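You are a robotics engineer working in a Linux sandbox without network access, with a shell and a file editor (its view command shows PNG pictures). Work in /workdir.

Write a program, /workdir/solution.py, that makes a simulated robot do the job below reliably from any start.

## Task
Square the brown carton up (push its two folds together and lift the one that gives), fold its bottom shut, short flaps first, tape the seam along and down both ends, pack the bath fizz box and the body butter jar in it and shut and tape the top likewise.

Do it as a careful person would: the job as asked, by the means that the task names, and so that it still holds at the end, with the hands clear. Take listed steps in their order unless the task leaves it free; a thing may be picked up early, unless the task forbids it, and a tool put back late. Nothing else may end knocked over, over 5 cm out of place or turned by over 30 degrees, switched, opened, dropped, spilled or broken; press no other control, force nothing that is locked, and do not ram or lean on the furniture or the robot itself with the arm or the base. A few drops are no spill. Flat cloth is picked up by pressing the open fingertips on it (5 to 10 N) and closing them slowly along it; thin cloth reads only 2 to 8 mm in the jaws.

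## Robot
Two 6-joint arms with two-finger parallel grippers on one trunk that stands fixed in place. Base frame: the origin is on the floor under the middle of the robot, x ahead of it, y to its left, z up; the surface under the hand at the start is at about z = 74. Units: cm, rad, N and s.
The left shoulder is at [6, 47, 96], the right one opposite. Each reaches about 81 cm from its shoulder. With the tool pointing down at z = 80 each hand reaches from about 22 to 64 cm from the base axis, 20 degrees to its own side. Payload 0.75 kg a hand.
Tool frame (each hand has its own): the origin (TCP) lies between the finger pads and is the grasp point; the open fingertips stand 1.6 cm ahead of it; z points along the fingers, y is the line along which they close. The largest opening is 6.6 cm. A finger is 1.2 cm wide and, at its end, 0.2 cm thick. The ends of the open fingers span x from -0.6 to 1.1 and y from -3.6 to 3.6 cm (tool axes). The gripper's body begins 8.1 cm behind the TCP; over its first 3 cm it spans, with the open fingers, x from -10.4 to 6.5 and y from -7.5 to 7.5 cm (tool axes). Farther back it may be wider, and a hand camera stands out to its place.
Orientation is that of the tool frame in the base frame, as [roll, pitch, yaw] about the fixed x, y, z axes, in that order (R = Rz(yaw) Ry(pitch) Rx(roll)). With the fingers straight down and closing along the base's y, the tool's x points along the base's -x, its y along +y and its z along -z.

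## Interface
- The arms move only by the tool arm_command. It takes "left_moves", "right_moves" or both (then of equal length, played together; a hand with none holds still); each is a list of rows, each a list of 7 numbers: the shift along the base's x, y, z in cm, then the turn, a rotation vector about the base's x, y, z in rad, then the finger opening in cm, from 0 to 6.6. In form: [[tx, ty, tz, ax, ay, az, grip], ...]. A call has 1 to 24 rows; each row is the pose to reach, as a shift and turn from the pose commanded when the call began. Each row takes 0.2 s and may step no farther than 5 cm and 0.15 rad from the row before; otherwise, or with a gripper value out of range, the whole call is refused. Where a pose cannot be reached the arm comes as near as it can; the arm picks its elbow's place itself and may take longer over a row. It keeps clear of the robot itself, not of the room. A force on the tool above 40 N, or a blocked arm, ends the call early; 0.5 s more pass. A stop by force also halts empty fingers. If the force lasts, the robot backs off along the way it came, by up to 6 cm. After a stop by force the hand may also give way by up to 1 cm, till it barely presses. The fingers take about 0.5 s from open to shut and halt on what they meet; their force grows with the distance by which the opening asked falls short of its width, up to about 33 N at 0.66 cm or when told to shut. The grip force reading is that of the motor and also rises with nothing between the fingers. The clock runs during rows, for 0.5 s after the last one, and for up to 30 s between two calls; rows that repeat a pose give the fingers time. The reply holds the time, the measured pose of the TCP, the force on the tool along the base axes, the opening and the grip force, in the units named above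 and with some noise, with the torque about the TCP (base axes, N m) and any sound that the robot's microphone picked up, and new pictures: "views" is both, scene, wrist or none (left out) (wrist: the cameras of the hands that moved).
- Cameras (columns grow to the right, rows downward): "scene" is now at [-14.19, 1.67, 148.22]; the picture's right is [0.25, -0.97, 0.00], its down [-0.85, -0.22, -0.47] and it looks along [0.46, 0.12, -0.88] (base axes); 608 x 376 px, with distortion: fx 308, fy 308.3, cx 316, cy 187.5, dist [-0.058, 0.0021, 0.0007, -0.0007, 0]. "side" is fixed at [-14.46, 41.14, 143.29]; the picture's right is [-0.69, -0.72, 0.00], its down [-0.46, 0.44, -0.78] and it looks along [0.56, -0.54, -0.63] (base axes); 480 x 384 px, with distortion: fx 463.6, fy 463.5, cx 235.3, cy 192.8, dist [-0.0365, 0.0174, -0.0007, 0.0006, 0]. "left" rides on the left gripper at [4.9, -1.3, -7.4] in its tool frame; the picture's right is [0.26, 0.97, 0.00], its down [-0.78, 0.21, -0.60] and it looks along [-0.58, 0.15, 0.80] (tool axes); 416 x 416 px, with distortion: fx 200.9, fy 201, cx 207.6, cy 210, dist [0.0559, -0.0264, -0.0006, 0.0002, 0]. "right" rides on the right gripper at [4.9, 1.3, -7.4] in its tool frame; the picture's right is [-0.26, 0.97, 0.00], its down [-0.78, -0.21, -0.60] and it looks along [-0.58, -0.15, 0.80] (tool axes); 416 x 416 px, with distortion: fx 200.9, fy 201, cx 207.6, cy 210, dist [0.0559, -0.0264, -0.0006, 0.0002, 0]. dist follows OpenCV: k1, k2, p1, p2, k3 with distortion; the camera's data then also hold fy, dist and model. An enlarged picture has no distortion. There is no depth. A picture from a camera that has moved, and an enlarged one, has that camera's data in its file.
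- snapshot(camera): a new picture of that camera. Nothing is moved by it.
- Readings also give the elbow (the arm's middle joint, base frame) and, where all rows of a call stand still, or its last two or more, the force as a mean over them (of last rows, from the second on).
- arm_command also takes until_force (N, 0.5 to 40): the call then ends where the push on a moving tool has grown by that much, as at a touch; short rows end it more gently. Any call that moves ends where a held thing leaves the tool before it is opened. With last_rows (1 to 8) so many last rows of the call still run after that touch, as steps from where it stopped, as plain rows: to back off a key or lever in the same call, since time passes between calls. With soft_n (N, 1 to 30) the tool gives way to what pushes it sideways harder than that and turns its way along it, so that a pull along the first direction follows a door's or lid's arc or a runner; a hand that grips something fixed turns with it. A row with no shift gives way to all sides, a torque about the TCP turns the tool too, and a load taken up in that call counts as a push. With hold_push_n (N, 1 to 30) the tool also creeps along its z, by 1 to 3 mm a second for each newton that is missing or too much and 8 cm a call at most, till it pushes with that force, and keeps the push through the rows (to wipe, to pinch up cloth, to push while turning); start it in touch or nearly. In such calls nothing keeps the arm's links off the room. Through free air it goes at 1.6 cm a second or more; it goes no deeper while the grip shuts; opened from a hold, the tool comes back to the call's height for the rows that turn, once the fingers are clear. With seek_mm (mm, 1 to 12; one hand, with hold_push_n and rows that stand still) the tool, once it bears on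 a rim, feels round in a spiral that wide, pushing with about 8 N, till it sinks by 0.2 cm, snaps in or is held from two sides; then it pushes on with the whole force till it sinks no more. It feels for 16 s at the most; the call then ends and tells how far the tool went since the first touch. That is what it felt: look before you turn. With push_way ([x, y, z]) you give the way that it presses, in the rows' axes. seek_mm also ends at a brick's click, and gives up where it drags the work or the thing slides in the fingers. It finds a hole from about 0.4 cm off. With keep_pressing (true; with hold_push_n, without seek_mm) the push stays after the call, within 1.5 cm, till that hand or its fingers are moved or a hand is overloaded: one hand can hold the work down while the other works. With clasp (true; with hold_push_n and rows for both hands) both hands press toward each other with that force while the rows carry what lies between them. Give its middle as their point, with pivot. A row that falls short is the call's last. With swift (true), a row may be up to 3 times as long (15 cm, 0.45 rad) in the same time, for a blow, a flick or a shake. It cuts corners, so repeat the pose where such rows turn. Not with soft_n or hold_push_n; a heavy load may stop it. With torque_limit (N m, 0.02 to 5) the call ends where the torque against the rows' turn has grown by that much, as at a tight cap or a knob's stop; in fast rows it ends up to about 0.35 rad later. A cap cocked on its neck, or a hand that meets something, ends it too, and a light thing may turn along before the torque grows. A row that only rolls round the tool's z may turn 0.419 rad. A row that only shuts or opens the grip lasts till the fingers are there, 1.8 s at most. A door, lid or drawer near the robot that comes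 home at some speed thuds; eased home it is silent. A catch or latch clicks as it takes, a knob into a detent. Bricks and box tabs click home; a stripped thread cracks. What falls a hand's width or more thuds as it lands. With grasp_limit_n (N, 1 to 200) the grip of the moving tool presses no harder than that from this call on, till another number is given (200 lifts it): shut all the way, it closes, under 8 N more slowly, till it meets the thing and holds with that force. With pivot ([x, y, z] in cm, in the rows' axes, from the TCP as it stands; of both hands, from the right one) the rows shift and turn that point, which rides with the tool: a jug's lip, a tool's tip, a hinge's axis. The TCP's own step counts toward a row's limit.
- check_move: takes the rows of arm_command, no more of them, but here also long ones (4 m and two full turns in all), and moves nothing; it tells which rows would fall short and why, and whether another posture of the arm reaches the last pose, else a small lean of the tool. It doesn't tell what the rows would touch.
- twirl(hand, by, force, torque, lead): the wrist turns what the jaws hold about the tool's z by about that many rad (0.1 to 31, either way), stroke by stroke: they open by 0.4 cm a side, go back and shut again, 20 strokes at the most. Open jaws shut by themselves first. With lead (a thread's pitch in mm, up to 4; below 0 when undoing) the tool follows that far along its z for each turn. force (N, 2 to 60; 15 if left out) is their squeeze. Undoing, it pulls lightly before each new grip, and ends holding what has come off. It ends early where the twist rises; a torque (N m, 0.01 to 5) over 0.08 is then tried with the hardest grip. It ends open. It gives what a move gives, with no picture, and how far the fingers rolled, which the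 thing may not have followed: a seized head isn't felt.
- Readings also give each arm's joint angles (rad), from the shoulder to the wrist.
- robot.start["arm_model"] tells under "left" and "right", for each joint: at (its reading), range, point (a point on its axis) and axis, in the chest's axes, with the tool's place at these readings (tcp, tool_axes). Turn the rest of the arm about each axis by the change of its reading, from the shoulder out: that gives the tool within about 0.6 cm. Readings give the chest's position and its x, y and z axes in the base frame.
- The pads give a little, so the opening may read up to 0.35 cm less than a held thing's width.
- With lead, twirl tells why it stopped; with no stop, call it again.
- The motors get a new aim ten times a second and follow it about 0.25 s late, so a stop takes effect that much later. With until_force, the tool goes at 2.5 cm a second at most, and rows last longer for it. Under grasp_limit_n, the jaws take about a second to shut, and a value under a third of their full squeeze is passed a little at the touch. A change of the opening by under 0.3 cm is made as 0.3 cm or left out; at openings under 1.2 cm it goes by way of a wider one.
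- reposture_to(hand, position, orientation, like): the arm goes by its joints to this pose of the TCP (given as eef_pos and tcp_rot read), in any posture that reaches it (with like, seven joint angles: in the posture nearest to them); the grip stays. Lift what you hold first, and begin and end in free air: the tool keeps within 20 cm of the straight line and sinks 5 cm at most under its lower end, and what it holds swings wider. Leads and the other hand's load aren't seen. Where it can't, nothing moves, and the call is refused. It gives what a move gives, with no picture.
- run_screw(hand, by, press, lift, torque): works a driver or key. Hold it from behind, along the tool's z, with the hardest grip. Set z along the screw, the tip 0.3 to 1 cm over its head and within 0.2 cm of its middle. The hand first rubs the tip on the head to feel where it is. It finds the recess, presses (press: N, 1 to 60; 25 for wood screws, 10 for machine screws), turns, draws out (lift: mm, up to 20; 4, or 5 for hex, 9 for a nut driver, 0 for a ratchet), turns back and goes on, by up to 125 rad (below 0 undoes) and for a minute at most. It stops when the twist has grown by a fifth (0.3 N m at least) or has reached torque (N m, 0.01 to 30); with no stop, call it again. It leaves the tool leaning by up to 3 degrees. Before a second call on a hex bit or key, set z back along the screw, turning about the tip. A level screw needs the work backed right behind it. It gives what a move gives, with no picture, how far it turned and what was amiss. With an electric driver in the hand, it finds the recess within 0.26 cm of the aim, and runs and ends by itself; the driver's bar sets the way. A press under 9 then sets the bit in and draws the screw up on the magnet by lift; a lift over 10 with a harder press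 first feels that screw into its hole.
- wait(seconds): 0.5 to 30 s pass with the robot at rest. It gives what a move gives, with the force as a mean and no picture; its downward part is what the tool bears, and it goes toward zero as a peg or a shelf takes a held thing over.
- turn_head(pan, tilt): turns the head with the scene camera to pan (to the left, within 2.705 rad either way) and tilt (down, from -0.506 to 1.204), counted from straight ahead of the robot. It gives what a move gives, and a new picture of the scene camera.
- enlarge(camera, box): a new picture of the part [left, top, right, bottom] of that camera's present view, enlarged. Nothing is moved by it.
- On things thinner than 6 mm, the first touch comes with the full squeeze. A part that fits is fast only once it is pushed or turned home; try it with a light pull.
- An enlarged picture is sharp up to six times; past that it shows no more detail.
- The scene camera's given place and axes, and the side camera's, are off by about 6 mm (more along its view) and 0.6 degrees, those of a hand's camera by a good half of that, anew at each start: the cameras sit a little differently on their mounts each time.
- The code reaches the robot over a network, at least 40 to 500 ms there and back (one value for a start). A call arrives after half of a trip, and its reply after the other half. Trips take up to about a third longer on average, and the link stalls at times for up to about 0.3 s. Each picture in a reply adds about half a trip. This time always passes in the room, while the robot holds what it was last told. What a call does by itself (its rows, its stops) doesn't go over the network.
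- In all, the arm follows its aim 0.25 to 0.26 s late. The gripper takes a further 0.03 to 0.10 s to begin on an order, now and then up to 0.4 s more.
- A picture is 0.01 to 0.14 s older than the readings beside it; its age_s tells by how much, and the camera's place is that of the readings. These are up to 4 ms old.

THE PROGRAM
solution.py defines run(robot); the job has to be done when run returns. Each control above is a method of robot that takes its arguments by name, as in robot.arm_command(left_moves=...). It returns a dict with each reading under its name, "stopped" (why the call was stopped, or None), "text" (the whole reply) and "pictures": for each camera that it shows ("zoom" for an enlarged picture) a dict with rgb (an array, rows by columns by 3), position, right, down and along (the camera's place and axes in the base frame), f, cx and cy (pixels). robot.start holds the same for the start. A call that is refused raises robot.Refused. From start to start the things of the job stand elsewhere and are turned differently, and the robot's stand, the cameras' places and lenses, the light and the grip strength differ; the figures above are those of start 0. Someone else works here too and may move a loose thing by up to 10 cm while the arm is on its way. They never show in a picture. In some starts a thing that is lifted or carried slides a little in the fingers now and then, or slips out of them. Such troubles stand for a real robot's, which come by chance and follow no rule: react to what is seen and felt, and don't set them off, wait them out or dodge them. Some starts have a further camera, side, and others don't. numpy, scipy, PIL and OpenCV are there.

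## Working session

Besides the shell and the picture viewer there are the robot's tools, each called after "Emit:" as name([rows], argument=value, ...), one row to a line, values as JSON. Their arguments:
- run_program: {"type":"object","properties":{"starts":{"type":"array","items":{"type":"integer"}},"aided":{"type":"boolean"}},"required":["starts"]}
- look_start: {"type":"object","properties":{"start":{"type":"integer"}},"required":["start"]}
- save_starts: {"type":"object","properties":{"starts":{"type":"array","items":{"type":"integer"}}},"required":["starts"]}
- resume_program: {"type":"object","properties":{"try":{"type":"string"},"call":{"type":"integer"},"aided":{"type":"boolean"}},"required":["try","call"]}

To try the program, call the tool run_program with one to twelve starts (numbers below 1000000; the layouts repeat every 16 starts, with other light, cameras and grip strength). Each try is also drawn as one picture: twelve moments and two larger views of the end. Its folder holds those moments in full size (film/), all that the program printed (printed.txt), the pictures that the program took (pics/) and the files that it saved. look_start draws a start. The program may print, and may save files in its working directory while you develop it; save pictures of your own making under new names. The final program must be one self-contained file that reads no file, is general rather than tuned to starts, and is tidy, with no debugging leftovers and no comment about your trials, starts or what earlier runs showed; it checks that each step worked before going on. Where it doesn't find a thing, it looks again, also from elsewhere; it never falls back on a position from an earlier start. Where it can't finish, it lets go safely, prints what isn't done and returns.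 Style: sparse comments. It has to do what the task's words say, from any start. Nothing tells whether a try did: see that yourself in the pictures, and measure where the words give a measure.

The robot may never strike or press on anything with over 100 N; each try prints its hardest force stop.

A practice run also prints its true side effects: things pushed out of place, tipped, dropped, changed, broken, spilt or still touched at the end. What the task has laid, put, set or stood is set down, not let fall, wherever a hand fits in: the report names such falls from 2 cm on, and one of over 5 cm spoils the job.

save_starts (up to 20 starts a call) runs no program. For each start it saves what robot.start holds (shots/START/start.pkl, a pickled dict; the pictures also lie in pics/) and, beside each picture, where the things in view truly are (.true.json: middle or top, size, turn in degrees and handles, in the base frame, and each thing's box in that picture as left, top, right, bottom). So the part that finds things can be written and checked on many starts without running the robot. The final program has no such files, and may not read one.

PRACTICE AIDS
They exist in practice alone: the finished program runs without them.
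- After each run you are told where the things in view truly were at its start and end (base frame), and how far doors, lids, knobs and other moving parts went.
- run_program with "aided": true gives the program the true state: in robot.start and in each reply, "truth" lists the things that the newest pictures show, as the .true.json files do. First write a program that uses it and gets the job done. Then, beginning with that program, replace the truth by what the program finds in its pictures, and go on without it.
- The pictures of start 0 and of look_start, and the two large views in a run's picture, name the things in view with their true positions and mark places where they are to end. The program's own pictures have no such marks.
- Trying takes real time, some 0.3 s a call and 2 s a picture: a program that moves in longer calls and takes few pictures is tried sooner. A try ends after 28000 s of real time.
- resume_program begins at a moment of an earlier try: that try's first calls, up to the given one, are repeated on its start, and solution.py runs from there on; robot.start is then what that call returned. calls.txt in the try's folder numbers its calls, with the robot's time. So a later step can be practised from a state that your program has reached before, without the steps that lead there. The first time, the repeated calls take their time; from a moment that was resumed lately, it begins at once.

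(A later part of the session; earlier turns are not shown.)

View /workdir/pics/all0.png

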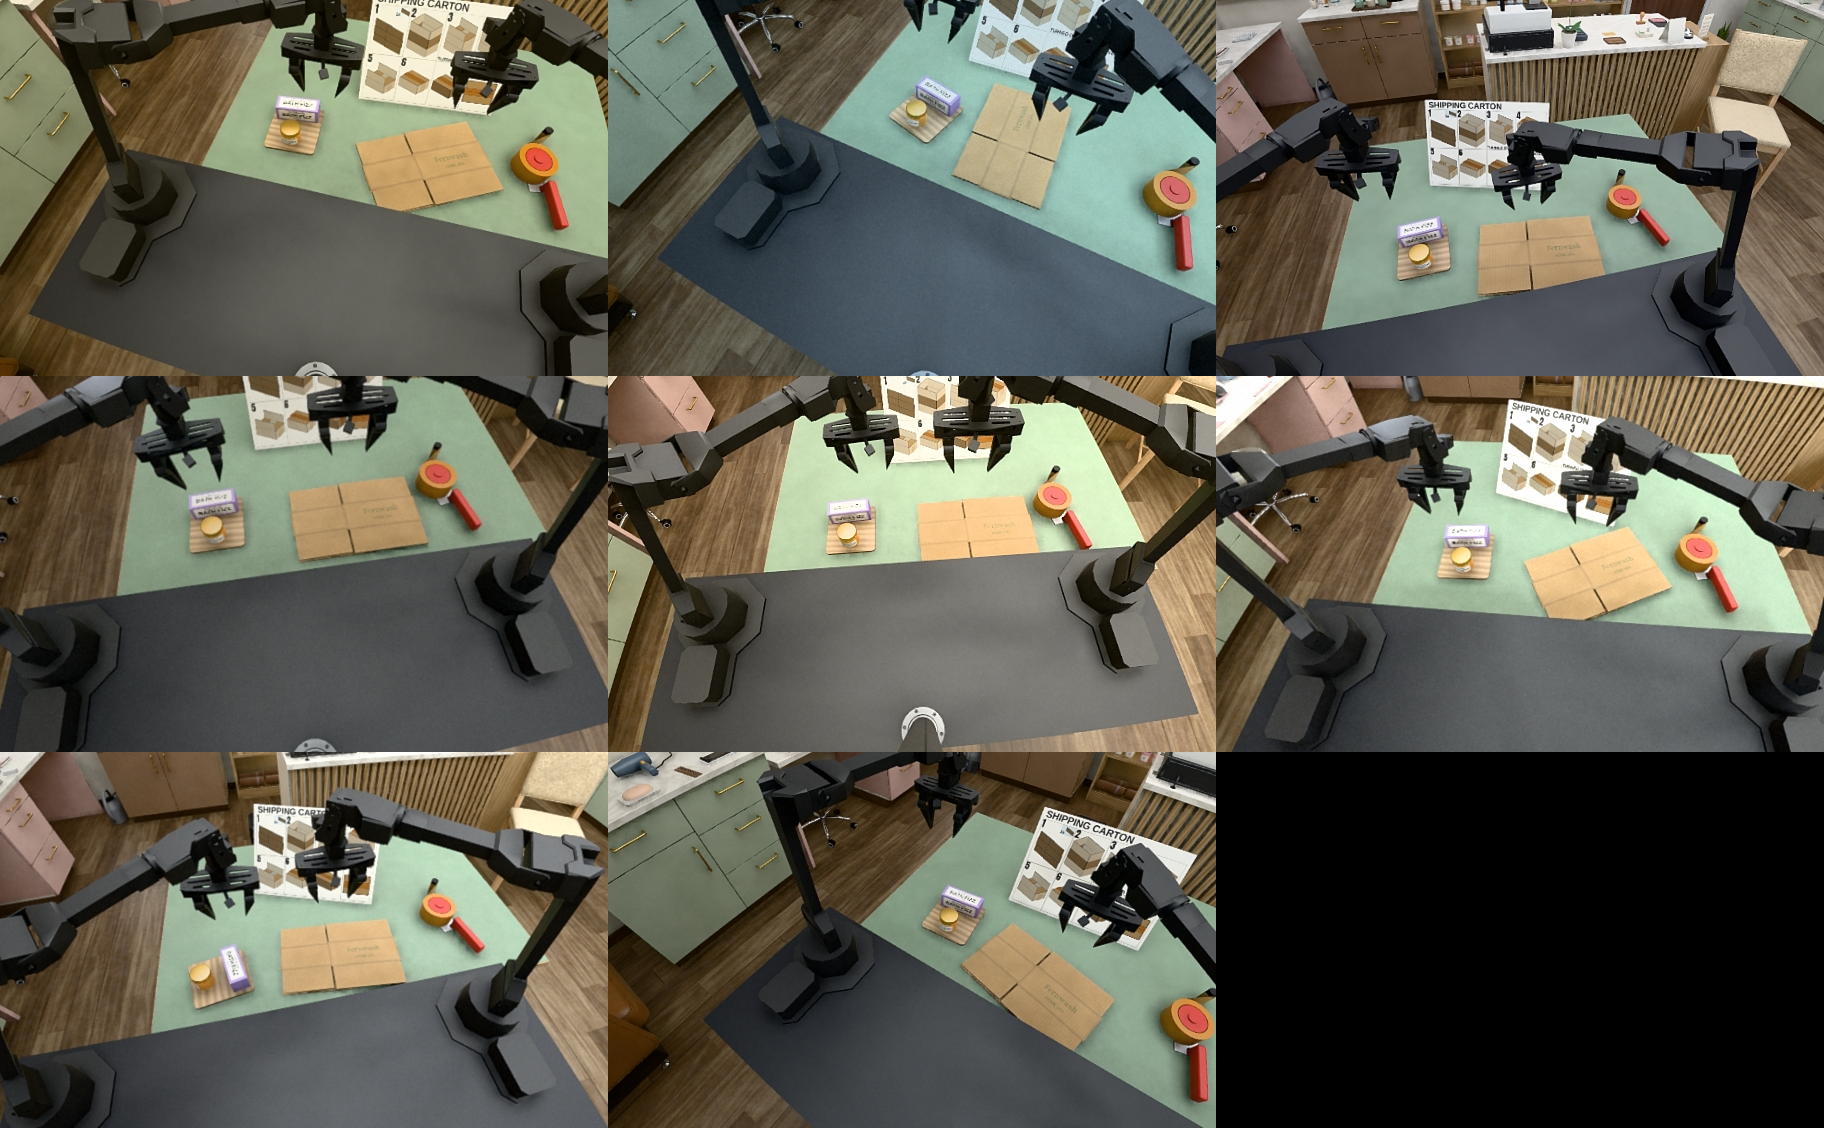

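View /workdir/pics/all1.png

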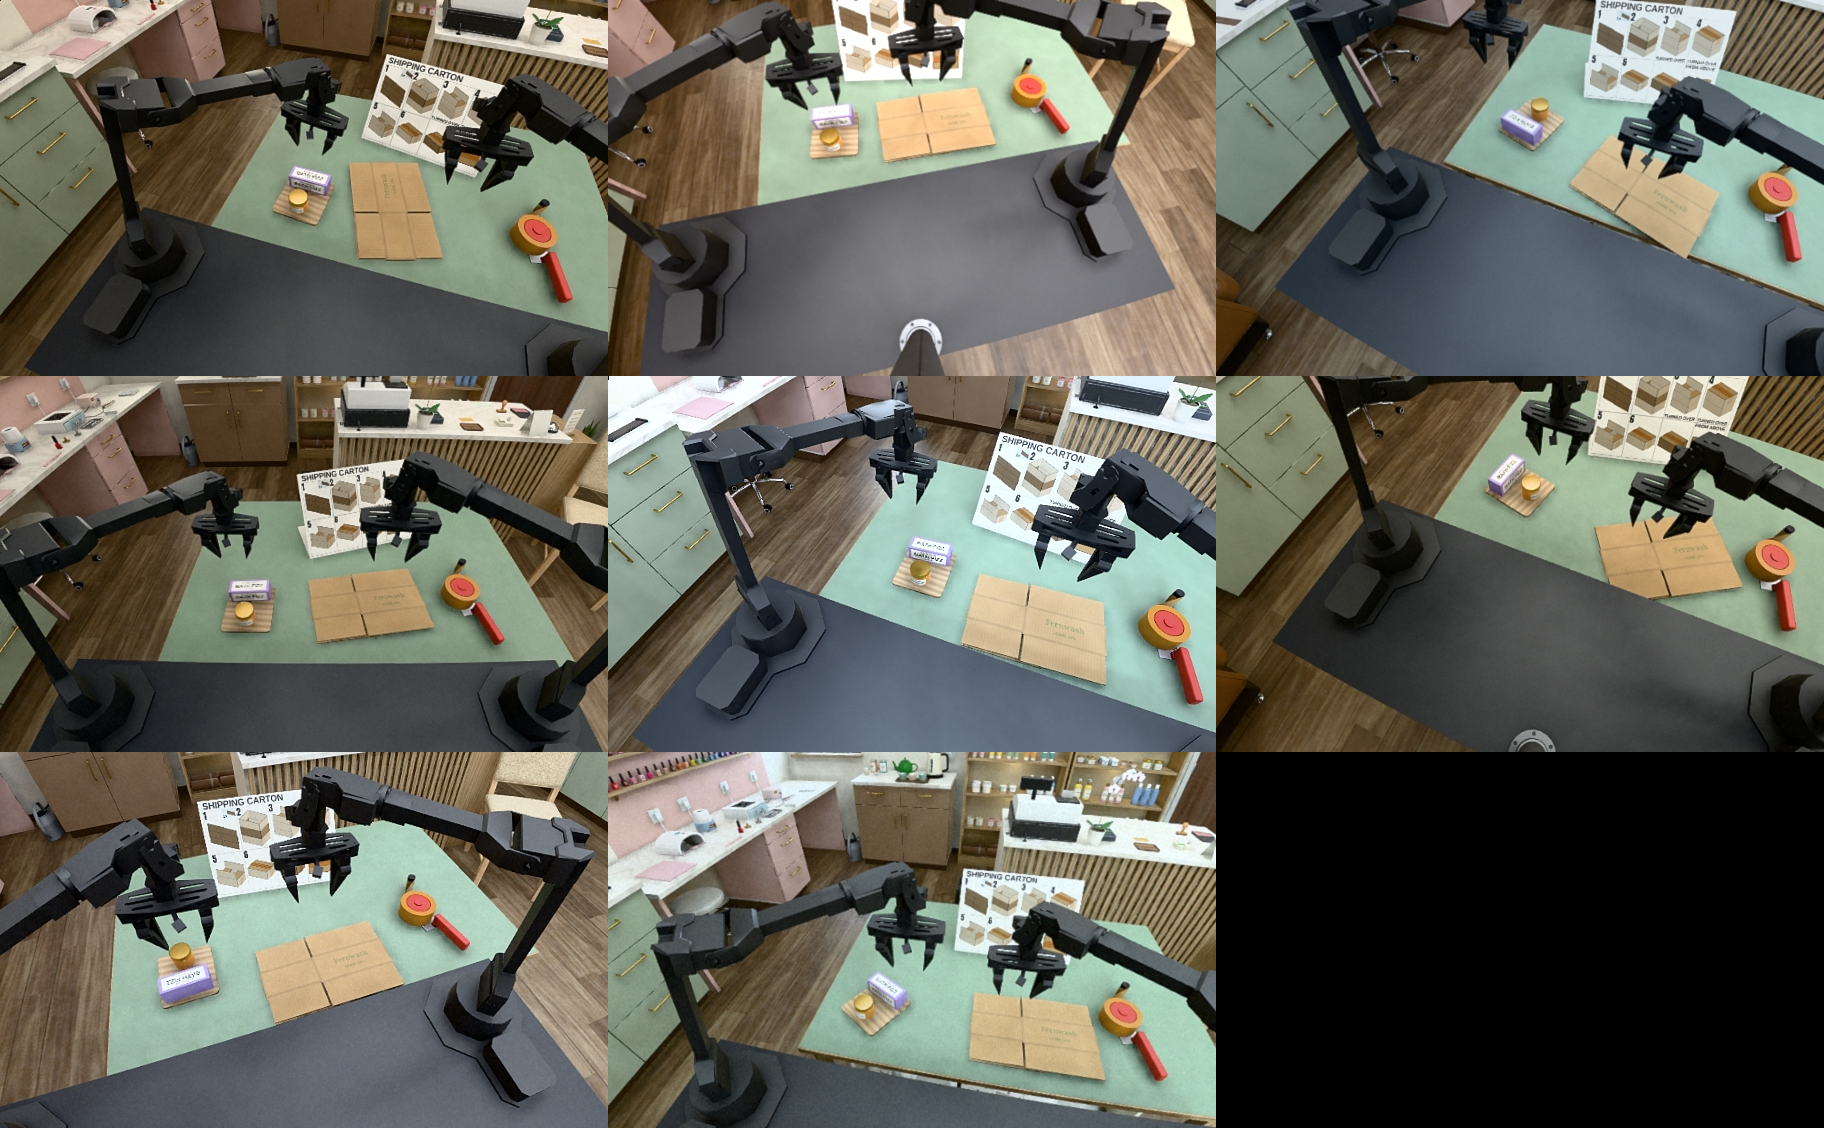

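```bash
cd /workdir; python3 -c "
import json,pickle
for i in range(16):
    d=json.load(open(f'shots/{i}/pics/000_scene.true.json'))
    s=pickle.load(open(f'shots/{i}/start.pkl','rb'))
    print('---',i, list(s['pictures']), s['left_eef_pos'], s['right_eef_pos'], s['chest position'], s['head pan, tilt'], s['pictures']['scene']['position'])
    for t in d['things']:
        if 'flap' in t['name']: continue
        print('  ',{k:v for k,v in t.items() if k not in ('box','tilt','moves','shut_open')})
"
```

```text
--- 0 ['scene', 'right', 'left', 'side'] [33.09, 12.67, 101.12] [37.15, -19.13, 100.93] [0.0, 0.01, 95.99] [0.251, 1.08] [-14.19   1.67 148.22]
   {'name': 'brown carton', 'centre': [34.3, -10.8, 74.2], 'size': [21.0, 8.6, 0.4], 'yaw': -63.0, 'foot_top_z': [74.0, 74.3]}
   {'name': 'bath fizz box', 'centre': [46.1, 22.5, 77.4], 'size': [12.5, 4.8, 5.0], 'yaw': -85.0, 'foot_top_z': [74.9, 79.9]}
   {'name': 'brown carton inside', 'top': [31.0, -12.4, 81.8], 'size': [19.8, 13.8], 'yaw': -63.0}
   {'name': 'body butter jar', 'centre': [37.0, 22.1, 77.6], 'size': [5.7, 5.7, 5.4], 'yaw': -88.0, 'foot_top_z': [74.9, 80.3]}
   {'name': 'brown carton back wall', 'centre': [41.1, -24.1, 75.1], 'axis': [-0.89, -0.45, 0.0], 'pivot': [45.9, -33.5, 74.9], 'now': 178.0}
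   {'name': 'brown carton left wall', 'centre': [33.0, -8.1, 74.8], 'axis': [-0.89, -0.45, 0.0], 'pivot': [36.4, -14.8, 74.9], 'now': 2.0}
   {'name': 'order board', 'centre': [41.3, 22.3, 74.4], 'size': [15.0, 17.0, 0.9], 'yaw': -88.0, 'foot_top_z': [74.0, 74.9]}
   {'name': 'carton leaflet', 'centre': [69.3, -14.0, 87.3], 'size': [42.0, 19.3, 26.5], 'yaw': -85.0, 'foot_top_z': [74.0, 100.5]}
   {'name': 'red tape gun', 'centre': [41.0, -48.0, 76.9], 'size': [30.7, 12.5, 5.8], 'yaw': 10.0, 'foot_top_z': [74.0, 79.8], 'handles': [[32.1, -51.3, 76.9]]}
--- 1 ['scene', 'right', 'left', 'side'] [38.41, 26.75, 105.26] [28.91, -2.31, 103.43] [-0.01, 0.0, 96.01] [0.471, 1.093] [-14.79   3.01 148.14]
   {'name': 'brown carton', 'centre': [36.9, 3.9, 74.2], 'size': [21.0, 8.6, 0.4], 'yaw': 2.0, 'foot_top_z': [74.0, 74.3]}
   {'name': 'bath fizz box', 'centre': [46.8, 29.2, 77.4], 'size': [12.5, 4.8, 5.0], 'yaw': -102.0, 'foot_top_z': [74.9, 79.9]}
   {'name': 'brown carton inside', 'top': [37.0, 0.2, 81.8], 'size': [19.8, 13.8], 'yaw': 2.0}
   {'name': 'body butter jar', 'centre': [38.0, 31.6, 77.6], 'size': [5.7, 5.7, 5.4], 'yaw': -105.0, 'foot_top_z': [74.9, 80.3]}
   {'name': 'brown carton left wall', 'centre': [33.9, 3.8, 74.8], 'axis': [0.03, -1.0, 0.0], 'pivot': [41.4, 4.1, 74.9], 'now': 2.0}
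   {'name': 'order board', 'centre': [42.1, 30.5, 74.4], 'size': [15.0, 17.0, 0.9], 'yaw': -105.0, 'foot_top_z': [74.0, 74.9]}
   {'name': 'brown carton back wall', 'centre': [51.9, 4.4, 75.1], 'axis': [0.03, -1.0, 0.0], 'pivot': [62.4, 4.7, 74.9], 'now': 178.0}
--- 2 ['scene', 'right', 'left', 'side'] [35.79, 21.67, 105.29] [33.22, -12.27, 98.3] [0.0, -0.0, 96.01] [-0.213, 0.799] [-12.09  -1.87 150.03]
   {'name': 'brown carton', 'centre': [33.7, -7.3, 74.2], 'size': [21.0, 8.6, 0.4], 'yaw': -97.0, 'foot_top_z': [74.0, 74.3]}
   {'name': 'bath fizz box', 'centre': [45.5, 19.2, 77.4], 'size': [12.5, 4.8, 5.0], 'yaw': -84.0, 'foot_top_z': [74.9, 79.9]}
   {'name': 'brown carton inside', 'top': [30.0, -6.8, 81.8], 'size': [19.8, 13.8], 'yaw': -97.0}
   {'name': 'body butter jar', 'centre': [36.4, 18.8, 77.6], 'size': [5.7, 5.7, 5.4], 'yaw': -87.0, 'foot_top_z': [74.9, 80.3]}
   {'name': 'brown carton left wall', 'centre': [34.1, -4.3, 74.8], 'axis': [-0.99, 0.12, 0.0], 'pivot': [33.1, -11.7, 74.9], 'now': 2.0}
   {'name': 'brown carton back wall', 'centre': [31.8, -22.1, 75.1], 'axis': [-0.99, 0.12, 0.0], 'pivot': [30.5, -32.6, 74.9], 'now': 178.0}
   {'name': 'order board', 'centre': [40.7, 19.0, 74.4], 'size': [15.0, 17.0, 0.9], 'yaw': -87.0, 'foot_top_z': [74.0, 74.9]}
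   {'name': 'carton leaflet', 'centre': [72.0, -5.1, 87.3], 'size': [42.0, 19.3, 26.5], 'yaw': -105.0, 'foot_top_z': [74.0, 100.5]}
   {'name': 'red tape gun', 'centre': [41.0, -48.0, 76.9], 'size': [30.7, 12.5, 5.8], 'yaw': 10.0, 'foot_top_z': [74.0, 79.8], 'handles': [[32.1, -51.3, 76.9]]}
--- 3 ['scene', 'right', 'left', 'side'] [32.18, 14.81, 101.48] [32.3, -14.51, 104.87] [-0.0, 0.01, 95.98] [-0.161, 1.096] [-14.18  -1.06 148.12]
   {'name': 'brown carton', 'centre': [36.4, -13.0, 74.2], 'size': [21.0, 8.6, 0.4], 'yaw': -90.0, 'foot_top_z': [74.0, 74.3]}
   {'name': 'bath fizz box', 'centre': [44.8, 18.5, 77.4], 'size': [12.5, 4.8, 5.0], 'yaw': -87.0, 'foot_top_z': [74.9, 79.9]}
   {'name': 'brown carton inside', 'top': [32.7, -13.0, 81.8], 'size': [19.8, 13.8], 'yaw': -90.0}
   {'name': 'body butter jar', 'centre': [35.7, 18.5, 77.6], 'size': [5.7, 5.7, 5.4], 'yaw': -90.0, 'foot_top_z': [74.9, 80.3]}
   {'name': 'order board', 'centre': [40.0, 18.5, 74.4], 'size': [15.0, 17.0, 0.9], 'yaw': -90.0, 'foot_top_z': [74.0, 74.9]}
   {'name': 'brown carton left wall', 'centre': [36.4, -10.0, 74.8], 'axis': [-1.0, 0.0, 0.0], 'pivot': [36.4, -17.5, 74.9], 'now': 2.0}
   {'name': 'brown carton back wall', 'centre': [36.4, -28.0, 75.1], 'axis': [-1.0, 0.0, 0.0], 'pivot': [36.4, -38.5, 74.9], 'now': 178.0}
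   {'name': 'red tape gun', 'centre': [41.0, -48.0, 76.9], 'size': [30.7, 12.5, 5.8], 'yaw': 10.0, 'foot_top_z': [74.0, 79.8], 'handles': [[32.1, -51.3, 76.9]]}
--- 4 ['scene', 'right', 'left', 'side'] [34.5, 8.13, 101.7] [26.07, -12.77, 107.92] [-0.01, -0.0, 95.99] [-0.063, 1.117] [-14.27  -0.41 147.98]
   {'name': 'brown carton', 'centre': [31.4, -13.0, 74.2], 'size': [21.0, 8.6, 0.4], 'yaw': -90.0, 'foot_top_z': [74.0, 74.3]}
   {'name': 'bath fizz box', 'centre': [39.8, 18.5, 77.4], 'size': [12.5, 4.8, 5.0], 'yaw': -87.0, 'foot_top_z': [74.9, 79.9]}
   {'name': 'brown carton inside', 'top': [27.7, -13.0, 81.8], 'size': [19.8, 13.8], 'yaw': -90.0}
   {'name': 'body butter jar', 'centre': [30.7, 18.5, 77.6], 'size': [5.7, 5.7, 5.4], 'yaw': -90.0, 'foot_top_z': [74.9, 80.3]}
   {'name': 'order board', 'centre': [35.0, 18.5, 74.4], 'size': [15.0, 17.0, 0.9], 'yaw': -90.0, 'foot_top_z': [74.0, 74.9]}
   {'name': 'brown carton left wall', 'centre': [31.4, -10.0, 74.8], 'axis': [-1.0, 0.0, 0.0], 'pivot': [31.4, -17.5, 74.9], 'now': 2.0}
   {'name': 'brown carton back wall', 'centre': [31.4, -28.0, 75.1], 'axis': [-1.0, 0.0, 0.0], 'pivot': [31.4, -38.5, 74.9], 'now': 178.0}
--- 5 ['scene', 'right', 'left', 'side'] [36.64, 26.82, 97.82] [34.7, -6.85, 98.99] [-0.0, -0.01, 95.99] [0.089, 0.956] [-13.16   0.67 149.11]
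   {'name': 'bath fizz box', 'centre': [45.1, 26.4, 77.4], 'size': [12.5, 4.8, 5.0], 'yaw': -84.0, 'foot_top_z': [74.9, 79.9]}
   {'name': 'brown carton inside', 'top': [29.6, -7.0, 81.8], 'size': [19.8, 13.8], 'yaw': -64.0}
   {'name': 'body butter jar', 'centre': [36.0, 26.0, 77.6], 'size': [5.7, 5.7, 5.4], 'yaw': -87.0, 'foot_top_z': [74.9, 80.3]}
   {'name': 'order board', 'centre': [40.3, 26.2, 74.4], 'size': [15.0, 17.0, 0.9], 'yaw': -87.0, 'foot_top_z': [74.0, 74.9]}
   {'name': 'brown carton left wall', 'centre': [31.7, -2.6, 74.8], 'axis': [-0.9, -0.44, 0.0], 'pivot': [34.9, -9.4, 74.9], 'now': 2.0}
   {'name': 'brown carton back wall', 'centre': [39.5, -18.8, 75.1], 'axis': [-0.9, -0.44, 0.0], 'pivot': [44.1, -28.3, 74.9], 'now': 178.0}
   {'name': 'brown carton right wall', 'centre': [40.9, -21.6, 74.4], 'axis': [-0.9, -0.44, 0.0], 'pivot': [37.6, -14.8, 74.3], 'now': 2.0}
   {'name': 'carton leaflet', 'centre': [70.6, -1.3, 87.3], 'size': [42.0, 19.3, 26.5], 'yaw': -108.0, 'foot_top_z': [74.0, 100.5]}
--- 6 ['scene', 'right', 'left', 'side'] [34.51, 8.02, 101.86] [31.55, -16.12, 105.58] [0.0, 0.01, 96.0] [-0.216, 0.911] [-13.03  -1.69 149.46]
   {'name': 'brown carton', 'centre': [36.5, -12.6, 74.2], 'size': [21.0, 8.6, 0.4], 'yaw': -96.0, 'foot_top_z': [74.0, 74.3]}
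   {'name': 'bath fizz box', 'centre': [35.8, 11.2, 77.4], 'size': [12.5, 4.8, 5.0], 'yaw': -168.0, 'foot_top_z': [74.9, 79.9]}
   {'name': 'brown carton inside', 'top': [32.8, -12.2, 81.8], 'size': [19.8, 13.8], 'yaw': -96.0}
   {'name': 'body butter jar', 'centre': [34.3, 20.2, 77.6], 'size': [5.7, 5.7, 5.4], 'yaw': -171.0, 'foot_top_z': [74.9, 80.3]}
   {'name': 'order board', 'centre': [35.0, 15.9, 74.4], 'size': [15.0, 17.0, 0.9], 'yaw': -171.0, 'foot_top_z': [74.0, 74.9]}
   {'name': 'brown carton left wall', 'centre': [36.8, -9.6, 74.8], 'axis': [-0.99, 0.11, 0.0], 'pivot': [36.0, -17.1, 74.9], 'now': 2.0}
   {'name': 'brown carton back wall', 'centre': [34.8, -27.5, 75.1], 'axis': [-0.99, 0.11, 0.0], 'pivot': [33.7, -38.0, 74.9], 'now': 178.0}
   {'name': 'carton leaflet', 'centre': [69.9, -20.0, 87.3], 'size': [42.0, 19.3, 26.5], 'yaw': -110.0, 'foot_top_z': [74.0, 100.5]}
--- 7 ['scene', 'right', 'left', 'side'] [41.52, 37.55, 105.31] [35.34, -1.73, 98.45] [-0.0, 0.01, 96.02] [0.611, 0.953] [-14.48   4.35 149.13]
   {'name': 'brown carton', 'centre': [36.2, 8.2, 74.2], 'size': [21.0, 8.6, 0.4], 'yaw': -105.0, 'foot_top_z': [74.0, 74.3]}
   {'name': 'bath fizz box', 'centre': [46.1, 31.9, 77.4], 'size': [12.5, 4.8, 5.0], 'yaw': -83.0, 'foot_top_z': [74.9, 79.9]}
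   {'name': 'brown carton inside', 'top': [32.6, 9.1, 81.8], 'size': [19.8, 13.8], 'yaw': -105.0}
   {'name': 'body butter jar', 'centre': [37.0, 31.3, 77.6], 'size': [5.7, 5.7, 5.4], 'yaw': -86.0, 'foot_top_z': [74.9, 80.3]}
   {'name': 'brown carton back wall', 'centre': [32.4, -6.3, 75.1], 'axis': [-0.97, 0.25, 0.0], 'pivot': [29.8, -16.5, 74.9], 'now': 178.0}
   {'name': 'brown carton left wall', 'centre': [36.9, 11.1, 74.8], 'axis': [-0.97, 0.25, 0.0], 'pivot': [35.0, 3.8, 74.9], 'now': 2.0}
   {'name': 'order board', 'centre': [41.3, 31.6, 74.4], 'size': [15.0, 17.0, 0.9], 'yaw': -86.0, 'foot_top_z': [74.0, 74.9]}
   {'name': 'carton leaflet', 'centre': [69.9, 0.7, 87.3], 'size': [42.0, 19.3, 26.5], 'yaw': -85.0, 'foot_top_z': [74.0, 100.5]}
   {'name': 'red tape gun', 'centre': [41.0, -38.0, 76.9], 'size': [30.7, 12.5, 5.8], 'yaw': 10.0, 'foot_top_z': [74.0, 79.8], 'handles': [[32.1, -41.3, 76.9]]}
--- 8 ['scene', 'right', 'left', 'side'] [37.77, 17.99, 99.7] [31.58, -16.11, 105.21] [-0.02, -0.02, 96.01] [0.29, 0.894] [-13.08   2.27 149.59]
   {'name': 'brown carton', 'centre': [37.6, -7.7, 74.2], 'size': [21.0, 8.6, 0.4], 'yaw': 17.0, 'foot_top_z': [74.0, 74.3]}
   {'name': 'bath fizz box', 'centre': [44.8, 20.8, 77.4], 'size': [12.5, 4.8, 5.0], 'yaw': -92.0, 'foot_top_z': [74.9, 79.9]}
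   {'name': 'brown carton inside', 'top': [38.6, -11.2, 81.8], 'size': [19.8, 13.8], 'yaw': 17.0}
   {'name': 'body butter jar', 'centre': [35.8, 21.6, 77.6], 'size': [5.7, 5.7, 5.4], 'yaw': -95.0, 'foot_top_z': [74.9, 80.3]}
   {'name': 'order board', 'centre': [40.0, 21.3, 74.4], 'size': [15.0, 17.0, 0.9], 'yaw': -95.0, 'foot_top_z': [74.0, 74.9]}
   {'name': 'brown carton left wall', 'centre': [34.7, -8.5, 74.8], 'axis': [0.29, -0.96, 0.0], 'pivot': [41.9, -6.4, 74.9], 'now': 2.0}
   {'name': 'brown carton back wall', 'centre': [51.9, -3.3, 75.1], 'axis': [0.29, -0.96, 0.0], 'pivot': [62.0, -0.3, 74.9], 'now': 178.0}
   {'name': 'red tape gun', 'centre': [41.0, -48.0, 76.9], 'size': [30.7, 12.5, 5.8], 'yaw': 10.0, 'foot_top_z': [74.0, 79.8], 'handles': [[32.1, -51.3, 76.9]]}
--- 9 ['scene', 'right', 'left', 'side'] [33.21, 12.36, 99.34] [33.19, -12.39, 101.17] [-0.01, -0.01, 95.99] [-0.209, 1.164] [-14.74  -1.26 147.68]
   {'name': 'brown carton', 'centre': [40.0, -9.6, 74.2], 'size': [21.0, 8.6, 0.4], 'yaw': -92.0, 'foot_top_z': [74.0, 74.3]}
   {'name': 'bath fizz box', 'centre': [46.8, 14.5, 77.4], 'size': [12.5, 4.8, 5.0], 'yaw': -94.0, 'foot_top_z': [74.9, 79.9]}
   {'name': 'brown carton inside', 'top': [36.3, -9.4, 81.8], 'size': [19.8, 13.8], 'yaw': -92.0}
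   {'name': 'body butter jar', 'centre': [37.8, 15.7, 77.6], 'size': [5.7, 5.7, 5.4], 'yaw': -97.0, 'foot_top_z': [74.9, 80.3]}
   {'name': 'order board', 'centre': [42.0, 15.1, 74.4], 'size': [15.0, 17.0, 0.9], 'yaw': -97.0, 'foot_top_z': [74.0, 74.9]}
   {'name': 'brown carton left wall', 'centre': [40.1, -6.5, 74.8], 'axis': [-1.0, 0.04, 0.0], 'pivot': [39.8, -14.0, 74.9], 'now': 2.0}
   {'name': 'brown carton back wall', 'centre': [39.4, -24.5, 75.1], 'axis': [-1.0, 0.04, 0.0], 'pivot': [39.1, -35.0, 74.9], 'now': 178.0}
   {'name': 'carton leaflet', 'centre': [70.5, -12.5, 87.3], 'size': [42.0, 19.3, 26.5], 'yaw': -100.0, 'foot_top_z': [74.0, 100.5]}
--- 10 ['scene', 'right', 'left', 'side'] [42.96, 37.7, 99.76] [28.71, -4.04, 95.44] [0.01, -0.0, 96.0] [0.421, 1.021] [-14.19   2.92 148.63]
   {'name': 'brown carton', 'centre': [39.7, -0.7, 74.2], 'size': [21.0, 8.6, 0.4], 'yaw': -105.0, 'foot_top_z': [74.0, 74.3]}
   {'name': 'bath fizz box', 'centre': [43.1, 32.3, 77.4], 'size': [12.5, 4.8, 5.0], 'yaw': 78.0, 'foot_top_z': [74.9, 79.9]}
   {'name': 'brown carton inside', 'top': [36.1, 0.2, 81.8], 'size': [19.8, 13.8], 'yaw': -105.0}
   {'name': 'body butter jar', 'centre': [51.9, 29.9, 77.6], 'size': [5.7, 5.7, 5.4], 'yaw': 75.0, 'foot_top_z': [74.9, 80.3]}
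   {'name': 'brown carton back wall', 'centre': [35.9, -15.2, 75.1], 'axis': [-0.97, 0.25, 0.0], 'pivot': [33.2, -25.4, 74.9], 'now': 178.0}
   {'name': 'brown carton left wall', 'centre': [40.4, 2.2, 74.8], 'axis': [-0.97, 0.25, 0.0], 'pivot': [38.5, -5.1, 74.9], 'now': 2.0}
   {'name': 'order board', 'centre': [47.7, 31.0, 74.4], 'size': [15.0, 17.0, 0.9], 'yaw': 75.0, 'foot_top_z': [74.0, 74.9]}
--- 11 ['scene', 'right', 'left', 'side'] [40.03, 21.51, 99.08] [31.59, -16.05, 107.19] [0.02, -0.0, 95.99] [0.0, 0.824] [-1.2360e+01 -1.0000e-02  1.5016e+02]
   {'name': 'brown carton', 'centre': [40.9, -8.8, 74.2], 'size': [21.0, 8.6, 0.4], 'yaw': -82.0, 'foot_top_z': [74.0, 74.3]}
   {'name': 'bath fizz box', 'centre': [44.4, 21.2, 77.4], 'size': [12.5, 4.8, 5.0], 'yaw': -87.0, 'foot_top_z': [74.9, 79.9]}
   {'name': 'brown carton inside', 'top': [37.2, -9.3, 81.8], 'size': [19.8, 13.8], 'yaw': -82.0}
   {'name': 'body butter jar', 'centre': [35.3, 21.3, 77.6], 'size': [5.7, 5.7, 5.4], 'yaw': -90.0, 'foot_top_z': [74.9, 80.3]}
   {'name': 'order board', 'centre': [39.6, 21.3, 74.4], 'size': [15.0, 17.0, 0.9], 'yaw': -90.0, 'foot_top_z': [74.0, 74.9]}
   {'name': 'brown carton back wall', 'centre': [42.9, -23.6, 75.1], 'axis': [-0.99, -0.13, 0.0], 'pivot': [44.3, -34.0, 74.9], 'now': 178.0}
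   {'name': 'brown carton left wall', 'centre': [40.5, -5.8, 74.8], 'axis': [-0.99, -0.13, 0.0], 'pivot': [41.5, -13.2, 74.9], 'now': 2.0}
--- 12 ['scene', 'right', 'left', 'side'] [42.52, 30.42, 100.18] [28.2, -6.74, 105.86] [0.0, -0.01, 96.01] [0.368, 0.888] [-13.25   2.87 149.65]
   {'name': 'brown carton', 'centre': [34.7, -2.0, 74.2], 'size': [21.0, 8.6, 0.4], 'yaw': -87.0, 'foot_top_z': [74.0, 74.3]}
   {'name': 'bath fizz box', 'centre': [46.5, 24.6, 77.4], 'size': [12.5, 4.8, 5.0], 'yaw': -86.0, 'foot_top_z': [74.9, 79.9]}
   {'name': 'brown carton inside', 'top': [31.0, -2.2, 81.8], 'size': [19.8, 13.8], 'yaw': -87.0}
   {'name': 'body butter jar', 'centre': [37.4, 24.4, 77.6], 'size': [5.7, 5.7, 5.4], 'yaw': -89.0, 'foot_top_z': [74.9, 80.3]}
   {'name': 'order board', 'centre': [41.7, 24.5, 74.4], 'size': [15.0, 17.0, 0.9], 'yaw': -89.0, 'foot_top_z': [74.0, 74.9]}
   {'name': 'brown carton left wall', 'centre': [34.6, 1.0, 74.8], 'axis': [-1.0, -0.05, 0.0], 'pivot': [35.0, -6.4, 74.9], 'now': 2.0}
   {'name': 'brown carton back wall', 'centre': [35.6, -16.9, 75.1], 'axis': [-1.0, -0.05, 0.0], 'pivot': [36.1, -27.4, 74.9], 'now': 178.0}
--- 13 ['scene', 'right', 'left', 'side'] [37.2, 19.08, 97.46] [28.16, -6.51, 95.36] [0.0, -0.01, 96.0] [0.401, 1.112] [-14.73   2.53 148.02]
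   {'name': 'brown carton', 'centre': [32.7, -9.8, 74.2], 'size': [21.0, 8.6, 0.4], 'yaw': -60.0, 'foot_top_z': [74.0, 74.3]}
   {'name': 'bath fizz box', 'centre': [43.3, 35.2, 77.4], 'size': [12.5, 4.8, 5.0], 'yaw': -11.0, 'foot_top_z': [74.9, 79.9]}
   {'name': 'brown carton inside', 'top': [29.5, -11.7, 81.8], 'size': [19.8, 13.8], 'yaw': -60.0}
   {'name': 'body butter jar', 'centre': [41.1, 26.4, 77.6], 'size': [5.7, 5.7, 5.4], 'yaw': -14.0, 'foot_top_z': [74.9, 80.3]}
   {'name': 'brown carton left wall', 'centre': [31.1, -7.2, 74.8], 'axis': [-0.86, -0.51, 0.0], 'pivot': [34.9, -13.7, 74.9], 'now': 2.0}
   {'name': 'order board', 'centre': [42.1, 30.5, 74.4], 'size': [15.0, 17.0, 0.9], 'yaw': -14.0, 'foot_top_z': [74.0, 74.9]}
   {'name': 'brown carton back wall', 'centre': [40.2, -22.7, 75.1], 'axis': [-0.86, -0.51, 0.0], 'pivot': [45.6, -31.8, 74.9], 'now': 178.0}
   {'name': 'red tape gun', 'centre': [41.3, -44.6, 76.9], 'size': [30.7, 12.5, 5.8], 'yaw': 10.0, 'foot_top_z': [74.0, 79.8], 'handles': [[32.4, -47.9, 76.9]]}
--- 14 ['scene', 'right', 'left', 'side'] [28.14, 6.93, 105.9] [30.52, -17.98, 107.46] [-0.0, -0.01, 95.99] [-0.339, 0.887] [-13.16  -2.66 149.66]
   {'name': 'brown carton', 'centre': [34.1, -15.3, 74.2], 'size': [21.0, 8.6, 0.4], 'yaw': -90.0, 'foot_top_z': [74.0, 74.3]}
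   {'name': 'bath fizz box', 'centre': [39.2, 14.0, 77.4], 'size': [12.5, 4.8, 5.0], 'yaw': 94.0, 'foot_top_z': [74.9, 79.9]}
   {'name': 'brown carton inside', 'top': [30.4, -15.3, 81.8], 'size': [19.8, 13.8], 'yaw': -90.0}
   {'name': 'body butter jar', 'centre': [48.3, 14.2, 77.6], 'size': [5.7, 5.7, 5.4], 'yaw': 91.0, 'foot_top_z': [74.9, 80.3]}
   {'name': 'brown carton left wall', 'centre': [34.1, -12.3, 74.8], 'axis': [-1.0, 0.0, 0.0], 'pivot': [34.1, -19.8, 74.9], 'now': 2.0}
   {'name': 'brown carton back wall', 'centre': [34.1, -30.3, 75.1], 'axis': [-1.0, 0.0, 0.0], 'pivot': [34.0, -40.8, 74.9], 'now': 178.0}
   {'name': 'order board', 'centre': [44.0, 14.1, 74.4], 'size': [15.0, 17.0, 0.9], 'yaw': 91.0, 'foot_top_z': [74.0, 74.9]}
   {'name': 'brown carton right wall', 'centre': [34.1, -33.4, 74.4], 'axis': [-1.0, 0.0, 0.0], 'pivot': [34.1, -25.8, 74.3], 'now': 2.0}
--- 15 ['scene', 'right', 'left', 'side'] [32.71, 13.67, 105.92] [33.81, -10.52, 100.29] [0.0, -0.0, 95.98] [0.183, 0.714] [-11.97   1.61 151.11]
   {'name': 'brown carton', 'centre': [41.4, -13.0, 74.2], 'size': [21.0, 8.6, 0.4], 'yaw': -90.0, 'foot_top_z': [74.0, 74.3]}
   {'name': 'bath fizz box', 'centre': [46.4, 24.6, 77.4], 'size': [12.5, 4.8, 5.0], 'yaw': -119.0, 'foot_top_z': [74.9, 79.9]}
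   {'name': 'brown carton inside', 'top': [37.7, -13.0, 81.8], 'size': [19.8, 13.8], 'yaw': -90.0}
   {'name': 'body butter jar', 'centre': [38.6, 29.4, 77.6], 'size': [5.7, 5.7, 5.4], 'yaw': -122.0, 'foot_top_z': [74.9, 80.3]}
   {'name': 'brown carton left wall', 'centre': [41.4, -10.0, 74.8], 'axis': [-1.0, 0.0, 0.0], 'pivot': [41.4, -17.5, 74.9], 'now': 2.0}
   {'name': 'brown carton back wall', 'centre': [41.4, -28.0, 75.1], 'axis': [-1.0, 0.0, 0.0], 'pivot': [41.4, -38.5, 74.9], 'now': 178.0}
   {'name': 'brown carton right wall', 'centre': [41.4, -31.0, 74.4], 'axis': [-1.0, 0.0, 0.0], 'pivot': [41.4, -23.5, 74.3], 'now': 2.0}
   {'name': 'order board', 'centre': [42.3, 27.1, 74.4], 'size': [15.0, 17.0, 0.9], 'yaw': -122.0, 'foot_top_z': [74.0, 74.9]}
```

```bash
cd /workdir; cat > solution.py <<'EOF'
import numpy as np, json
from PIL import Image
def run(robot):
    s = robot.start
    print(s.get('truth'))
    print([a for a in dir(robot) if not a.startswith('_')])
    L = [[-8*k/8, 30*k/8, 5*k/8, 0,0,0, 6.6] for k in range(1,9)]
    R = [[-15*k/8, -8*k/8, 12*k/8, 0,0,0, 6.6] for k in range(1,9)]
    r = robot.arm_command(left_moves=L, right_moves=R, views='both')
    print(r['text'])
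    print({k:v for k,v in r.items() if k not in ('pictures','text')})
    L = [[0, 0, 0, 0,0,0, 6.6] for k in range(1,11)]
    R = [[15*k/10, -40*k/10, 0, 0,0,0, 6.6] for k in range(1,11)]
    r = robot.arm_command(left_moves=L, right_moves=R, views='both')
    print(r['text'])
    r = robot.turn_head(pan=-0.2, tilt=0.7)
    print(r['text'])
    p = r['pictures']['scene']
    def proj(P):
        d = np.array(P)-p['position']
        return p['cx']+p['f']*d@p['right']/(d@p['along']), p['cy']+p['f']*d@p['down']/(d@p['along'])
    u,v = proj([69.3,-14,87.3])
    r = robot.enlarge(camera='scene', box=[int(u-80),int(v-55),int(u+80),int(v+55)])
    print(r['text'], {k:(v if k!='rgb' else v.shape) for k,v in r['pictures']['zoom'].items()})
    for du in (-35,35):
        for dv in (-22,22):
            r = robot.enlarge(camera='scene', box=[int(u+du-45),int(v+dv-30),int(u+du+45),int(v+dv+30)])
    u,v = proj([41,-48,77])
    r = robot.enlarge(camera='scene', box=[int(u-60),int(v-50),int(u+60),int(v+50)])
    u,v = proj([37,-17,75])
    r = robot.enlarge(camera='scene', box=[int(u-90),int(v-60),int(u+90),int(v+60)])
    u,v = proj([41,22,77])
    r = robot.enlarge(camera='scene', box=[int(u-50),int(v-40),int(u+50),int(v+40)])
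    r = robot.enlarge(camera='side', box=[280,90,420,190])
EOF
```

```text
(no output)
```

Emit:
run_program(starts=[0], aided=true)

```text
start 0: the program ran to its end; ended at 10 s after 12 calls; force stops 0; side effects: none; picture: runs/002_start0/film.png
truly, at the start (base frame, cm): brown carton middle [34.3, -10.8, 74.2], turned -63.0 degrees; bath fizz box middle [46.1, 22.5, 77.4], turned -85.0 degrees; brown carton inside top [31.0, -12.4, 81.8], turned -63.0 degrees; body butter jar middle [37.0, 22.1, 77.6], turned -88.0 degrees; brown carton back wall middle [41.1, -24.1, 75.1], turned to 178.0 degrees (shut 90.0, open 0.0); brown carton back bottom flap middle [33.9, -27.8, 75.1], turned to 0.0 degrees (shut 90.0, open 0.0); brown carton back top flap middle [48.4, -20.4, 75.1], turned to 0.0 degrees (shut 90.0, open 0.0); brown carton left wall middle [33.0, -8.1, 74.8], turned to 2.0 degrees (shut 90.0, open 0.0); brown carton front bottom flap middle [27.1, -14.4, 74.2], turned to 0.0 degrees (shut 90.0, open 0.0); brown carton left bottom flap middle [26.1, -11.6, 74.8], turned to 0.0 degrees (shut 90.0, open 0.0); order board middle [41.3, 22.3, 74.4], turned -88.0 degrees; brown carton front top flap middle [41.6, -7.1, 74.2], turned to 0.0 degrees (shut 90.0, open 0.0); brown carton left top flap middle [39.9, -4.6, 74.8], turned to 0.0 degrees (shut 90.0, open 0.0); carton leaflet middle [69.3, -14.0, 87.3], turned -85.0 degrees; red tape gun middle [41.0, -48.0, 76.9], turned 10.0 degrees
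truly, at the end (base frame, cm): brown carton middle [34.3, -10.8, 74.2], turned -63.0 degrees; bath fizz box middle [46.1, 22.5, 77.4], turned -85.0 degrees; brown carton inside top [31.0, -12.4, 81.8], turned -63.0 degrees; body butter jar middle [37.0, 22.1, 77.6], turned -88.0 degrees; order board middle [41.3, 22.3, 74.4], turned -88.0 degrees; red tape gun middle [41.0, -48.0, 76.9], turned 10.0 degrees
truly, parts that move: brown carton back wall turns from 90 (shut) to 0 (open) degrees: 178 at the start, 178 to 178 on the way, 178 at the end; brown carton back bottom flap turns from 90 (shut) to 0 (open) degrees: 0 at the start, 0 to 0 on the way, 0 at the end; brown carton back top flap turns from 90 (shut) to 0 (open) degrees: 0 at the start, 0 to 0 on the way, 0 at the end; brown carton left wall turns from 90 (shut) to 0 (open) degrees: 2 at the start, 2 to 2 on the way, 2 at the end; brown carton front bottom flap turns from 90 (shut) to 0 (open) degrees: 0 at the start, 0 to 0 on the way, 0 at the end; brown carton left bottom flap turns from 90 (shut) to 0 (open) degrees: 0 at the start, 0 to 0 on the way, 0 at the end; brown carton front top flap turns from 90 (shut) to 0 (open) degrees: 0 at the start, 0 to 0 on the way, 0 at the end; brown carton left top flap turns from 90 (shut) to 0 (open) degrees: 0 at the start, 0 to 0 on the way, 0 at the end
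, -15.1, 74.9]], 'moves': 'turns', 'axis': [0.45, -0.89, 0.03], 'pivot': [29.5, -9.9, 74.8], 'now': 0.0, 'shut_open': [90.0, 0.0]}, {'name': 'order board', 'centre': [41.3, 22.3, 74.4], 'size': [15.0, 17.0, 0.9], 'yaw': -88.0, 'tilt': 0, 'foot_top_z': [74.0, 74.9]}, {'name': 'brown carton back wall', 'centre': [41.1, -24.1, 75.1], 'moves': 'turns', 'axis': [-0.89, -0.45, 0.0], 'pivot': [45.9, -33.5, 74.9], 'now': 178.0, 'shut_open': [90.0, 0.0]}, {'name': 'brown carton left wall', 'centre': [33.0, -8.1, 74.8], 'moves': 'turns', 'axis': [-0.89, -0.45, 0.0], 'pivot': [36.4, -14.8, 74.9], 'now': 2.0, 'shut_open': [90.0, 0.0]}]}
clock: 5.3
left_eef_pos: [25.27, 42.5, 106.46]
left_tcp_rot: [3.14, -0.009, -3.142]
left_force: [8.4, -3.0, 4.0]
left_ft_torque: [0.03, -0.33, 0.0]
left_opening: 6.59
left_gripper_force: 0.0
left_joint angles: [0.227, -0.529, 0.0, 2.049, 0.002, 1.632, 0.227]
left_elbow: [-3.69, 49.3, 124.9]
right_eef_pos: [37.4, -67.28, 113.05]
right_tcp_rot: [3.133, -0.007, 3.142]
right_force: [-8.6, 6.4, -9.1]
right_ft_torque: [-0.21, -0.21, -0.05]
right_opening: 6.59
right_gripper_force: 0.0
right_joint angles: [-0.576, 0.089, 0.0, 1.223, 0.003, 1.84, -0.576]
right_elbow: [13.2, -51.69, 125.41]
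left joints allow a turn about the tool's z of: [3.142, -2.793]
right joints allow a turn about the tool's z of: [3.491, -2.443]
chest position: [0.0, 0.01, 95.99]
chest axes: [[1.0, 0.0, 0.0], [0.0, 1.0, 0.0], [0.0, 0.0, 1.0]]
head pan, tilt: [0.251, 1.08]
clock: 7.0
left_eef_pos: [25.27, 42.5, 106.46]
left_tcp_rot: [3.14, -0.009, -3.142]
left_force: [7.6, -3.1, 3.2]
left_ft_torque: [0.0, -0.3, 0.05]
left_opening: 6.59
left_gripper_force: 0.1
left_joint angles: [0.227, -0.529, 0.0, 2.049, 0.002, 1.632, 0.227]
left_elbow: [-3.69, 49.3, 124.9]
right_eef_pos: [37.48, -67.47, 113.05]
right_tcp_rot: [3.133, -0.005, 3.14]
right_force: [-9.4, 7.9, -9.4]
right_ft_torque: [-0.25, -0.23, -0.05]
right_opening: 6.59
right_gripper_force: 0.0
right_joint angles: [-0.579, 0.094, 0.0, 1.215, 0.003, 1.841, -0.578]
right_elbow: [13.29, -51.78, 125.32]
chest position: [0.0, 0.01, 95.99]
chest axes: [[1.0, 0.0, 0.0], [0.0, 1.0, 0.0], [0.0, 0.0, 1.0]]
head pan, tilt: [-0.199, 0.7]
3.41 times; it has an f, cx and cy of its own {'position': array([-11.94,  -1.76, 151.23]), 'right': array([-0.1975, -0.9803,  0.    ]), 'down': array([-0.632 ,  0.1273, -0.7645]), 'along': array([ 0.7494, -0.151 , -0.6447]), 'f': 1051.5, 'cx': 345.4, 'cy': 231.9, 'age_s': 0.106, 'rgb': (378, 608, 3)}
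```

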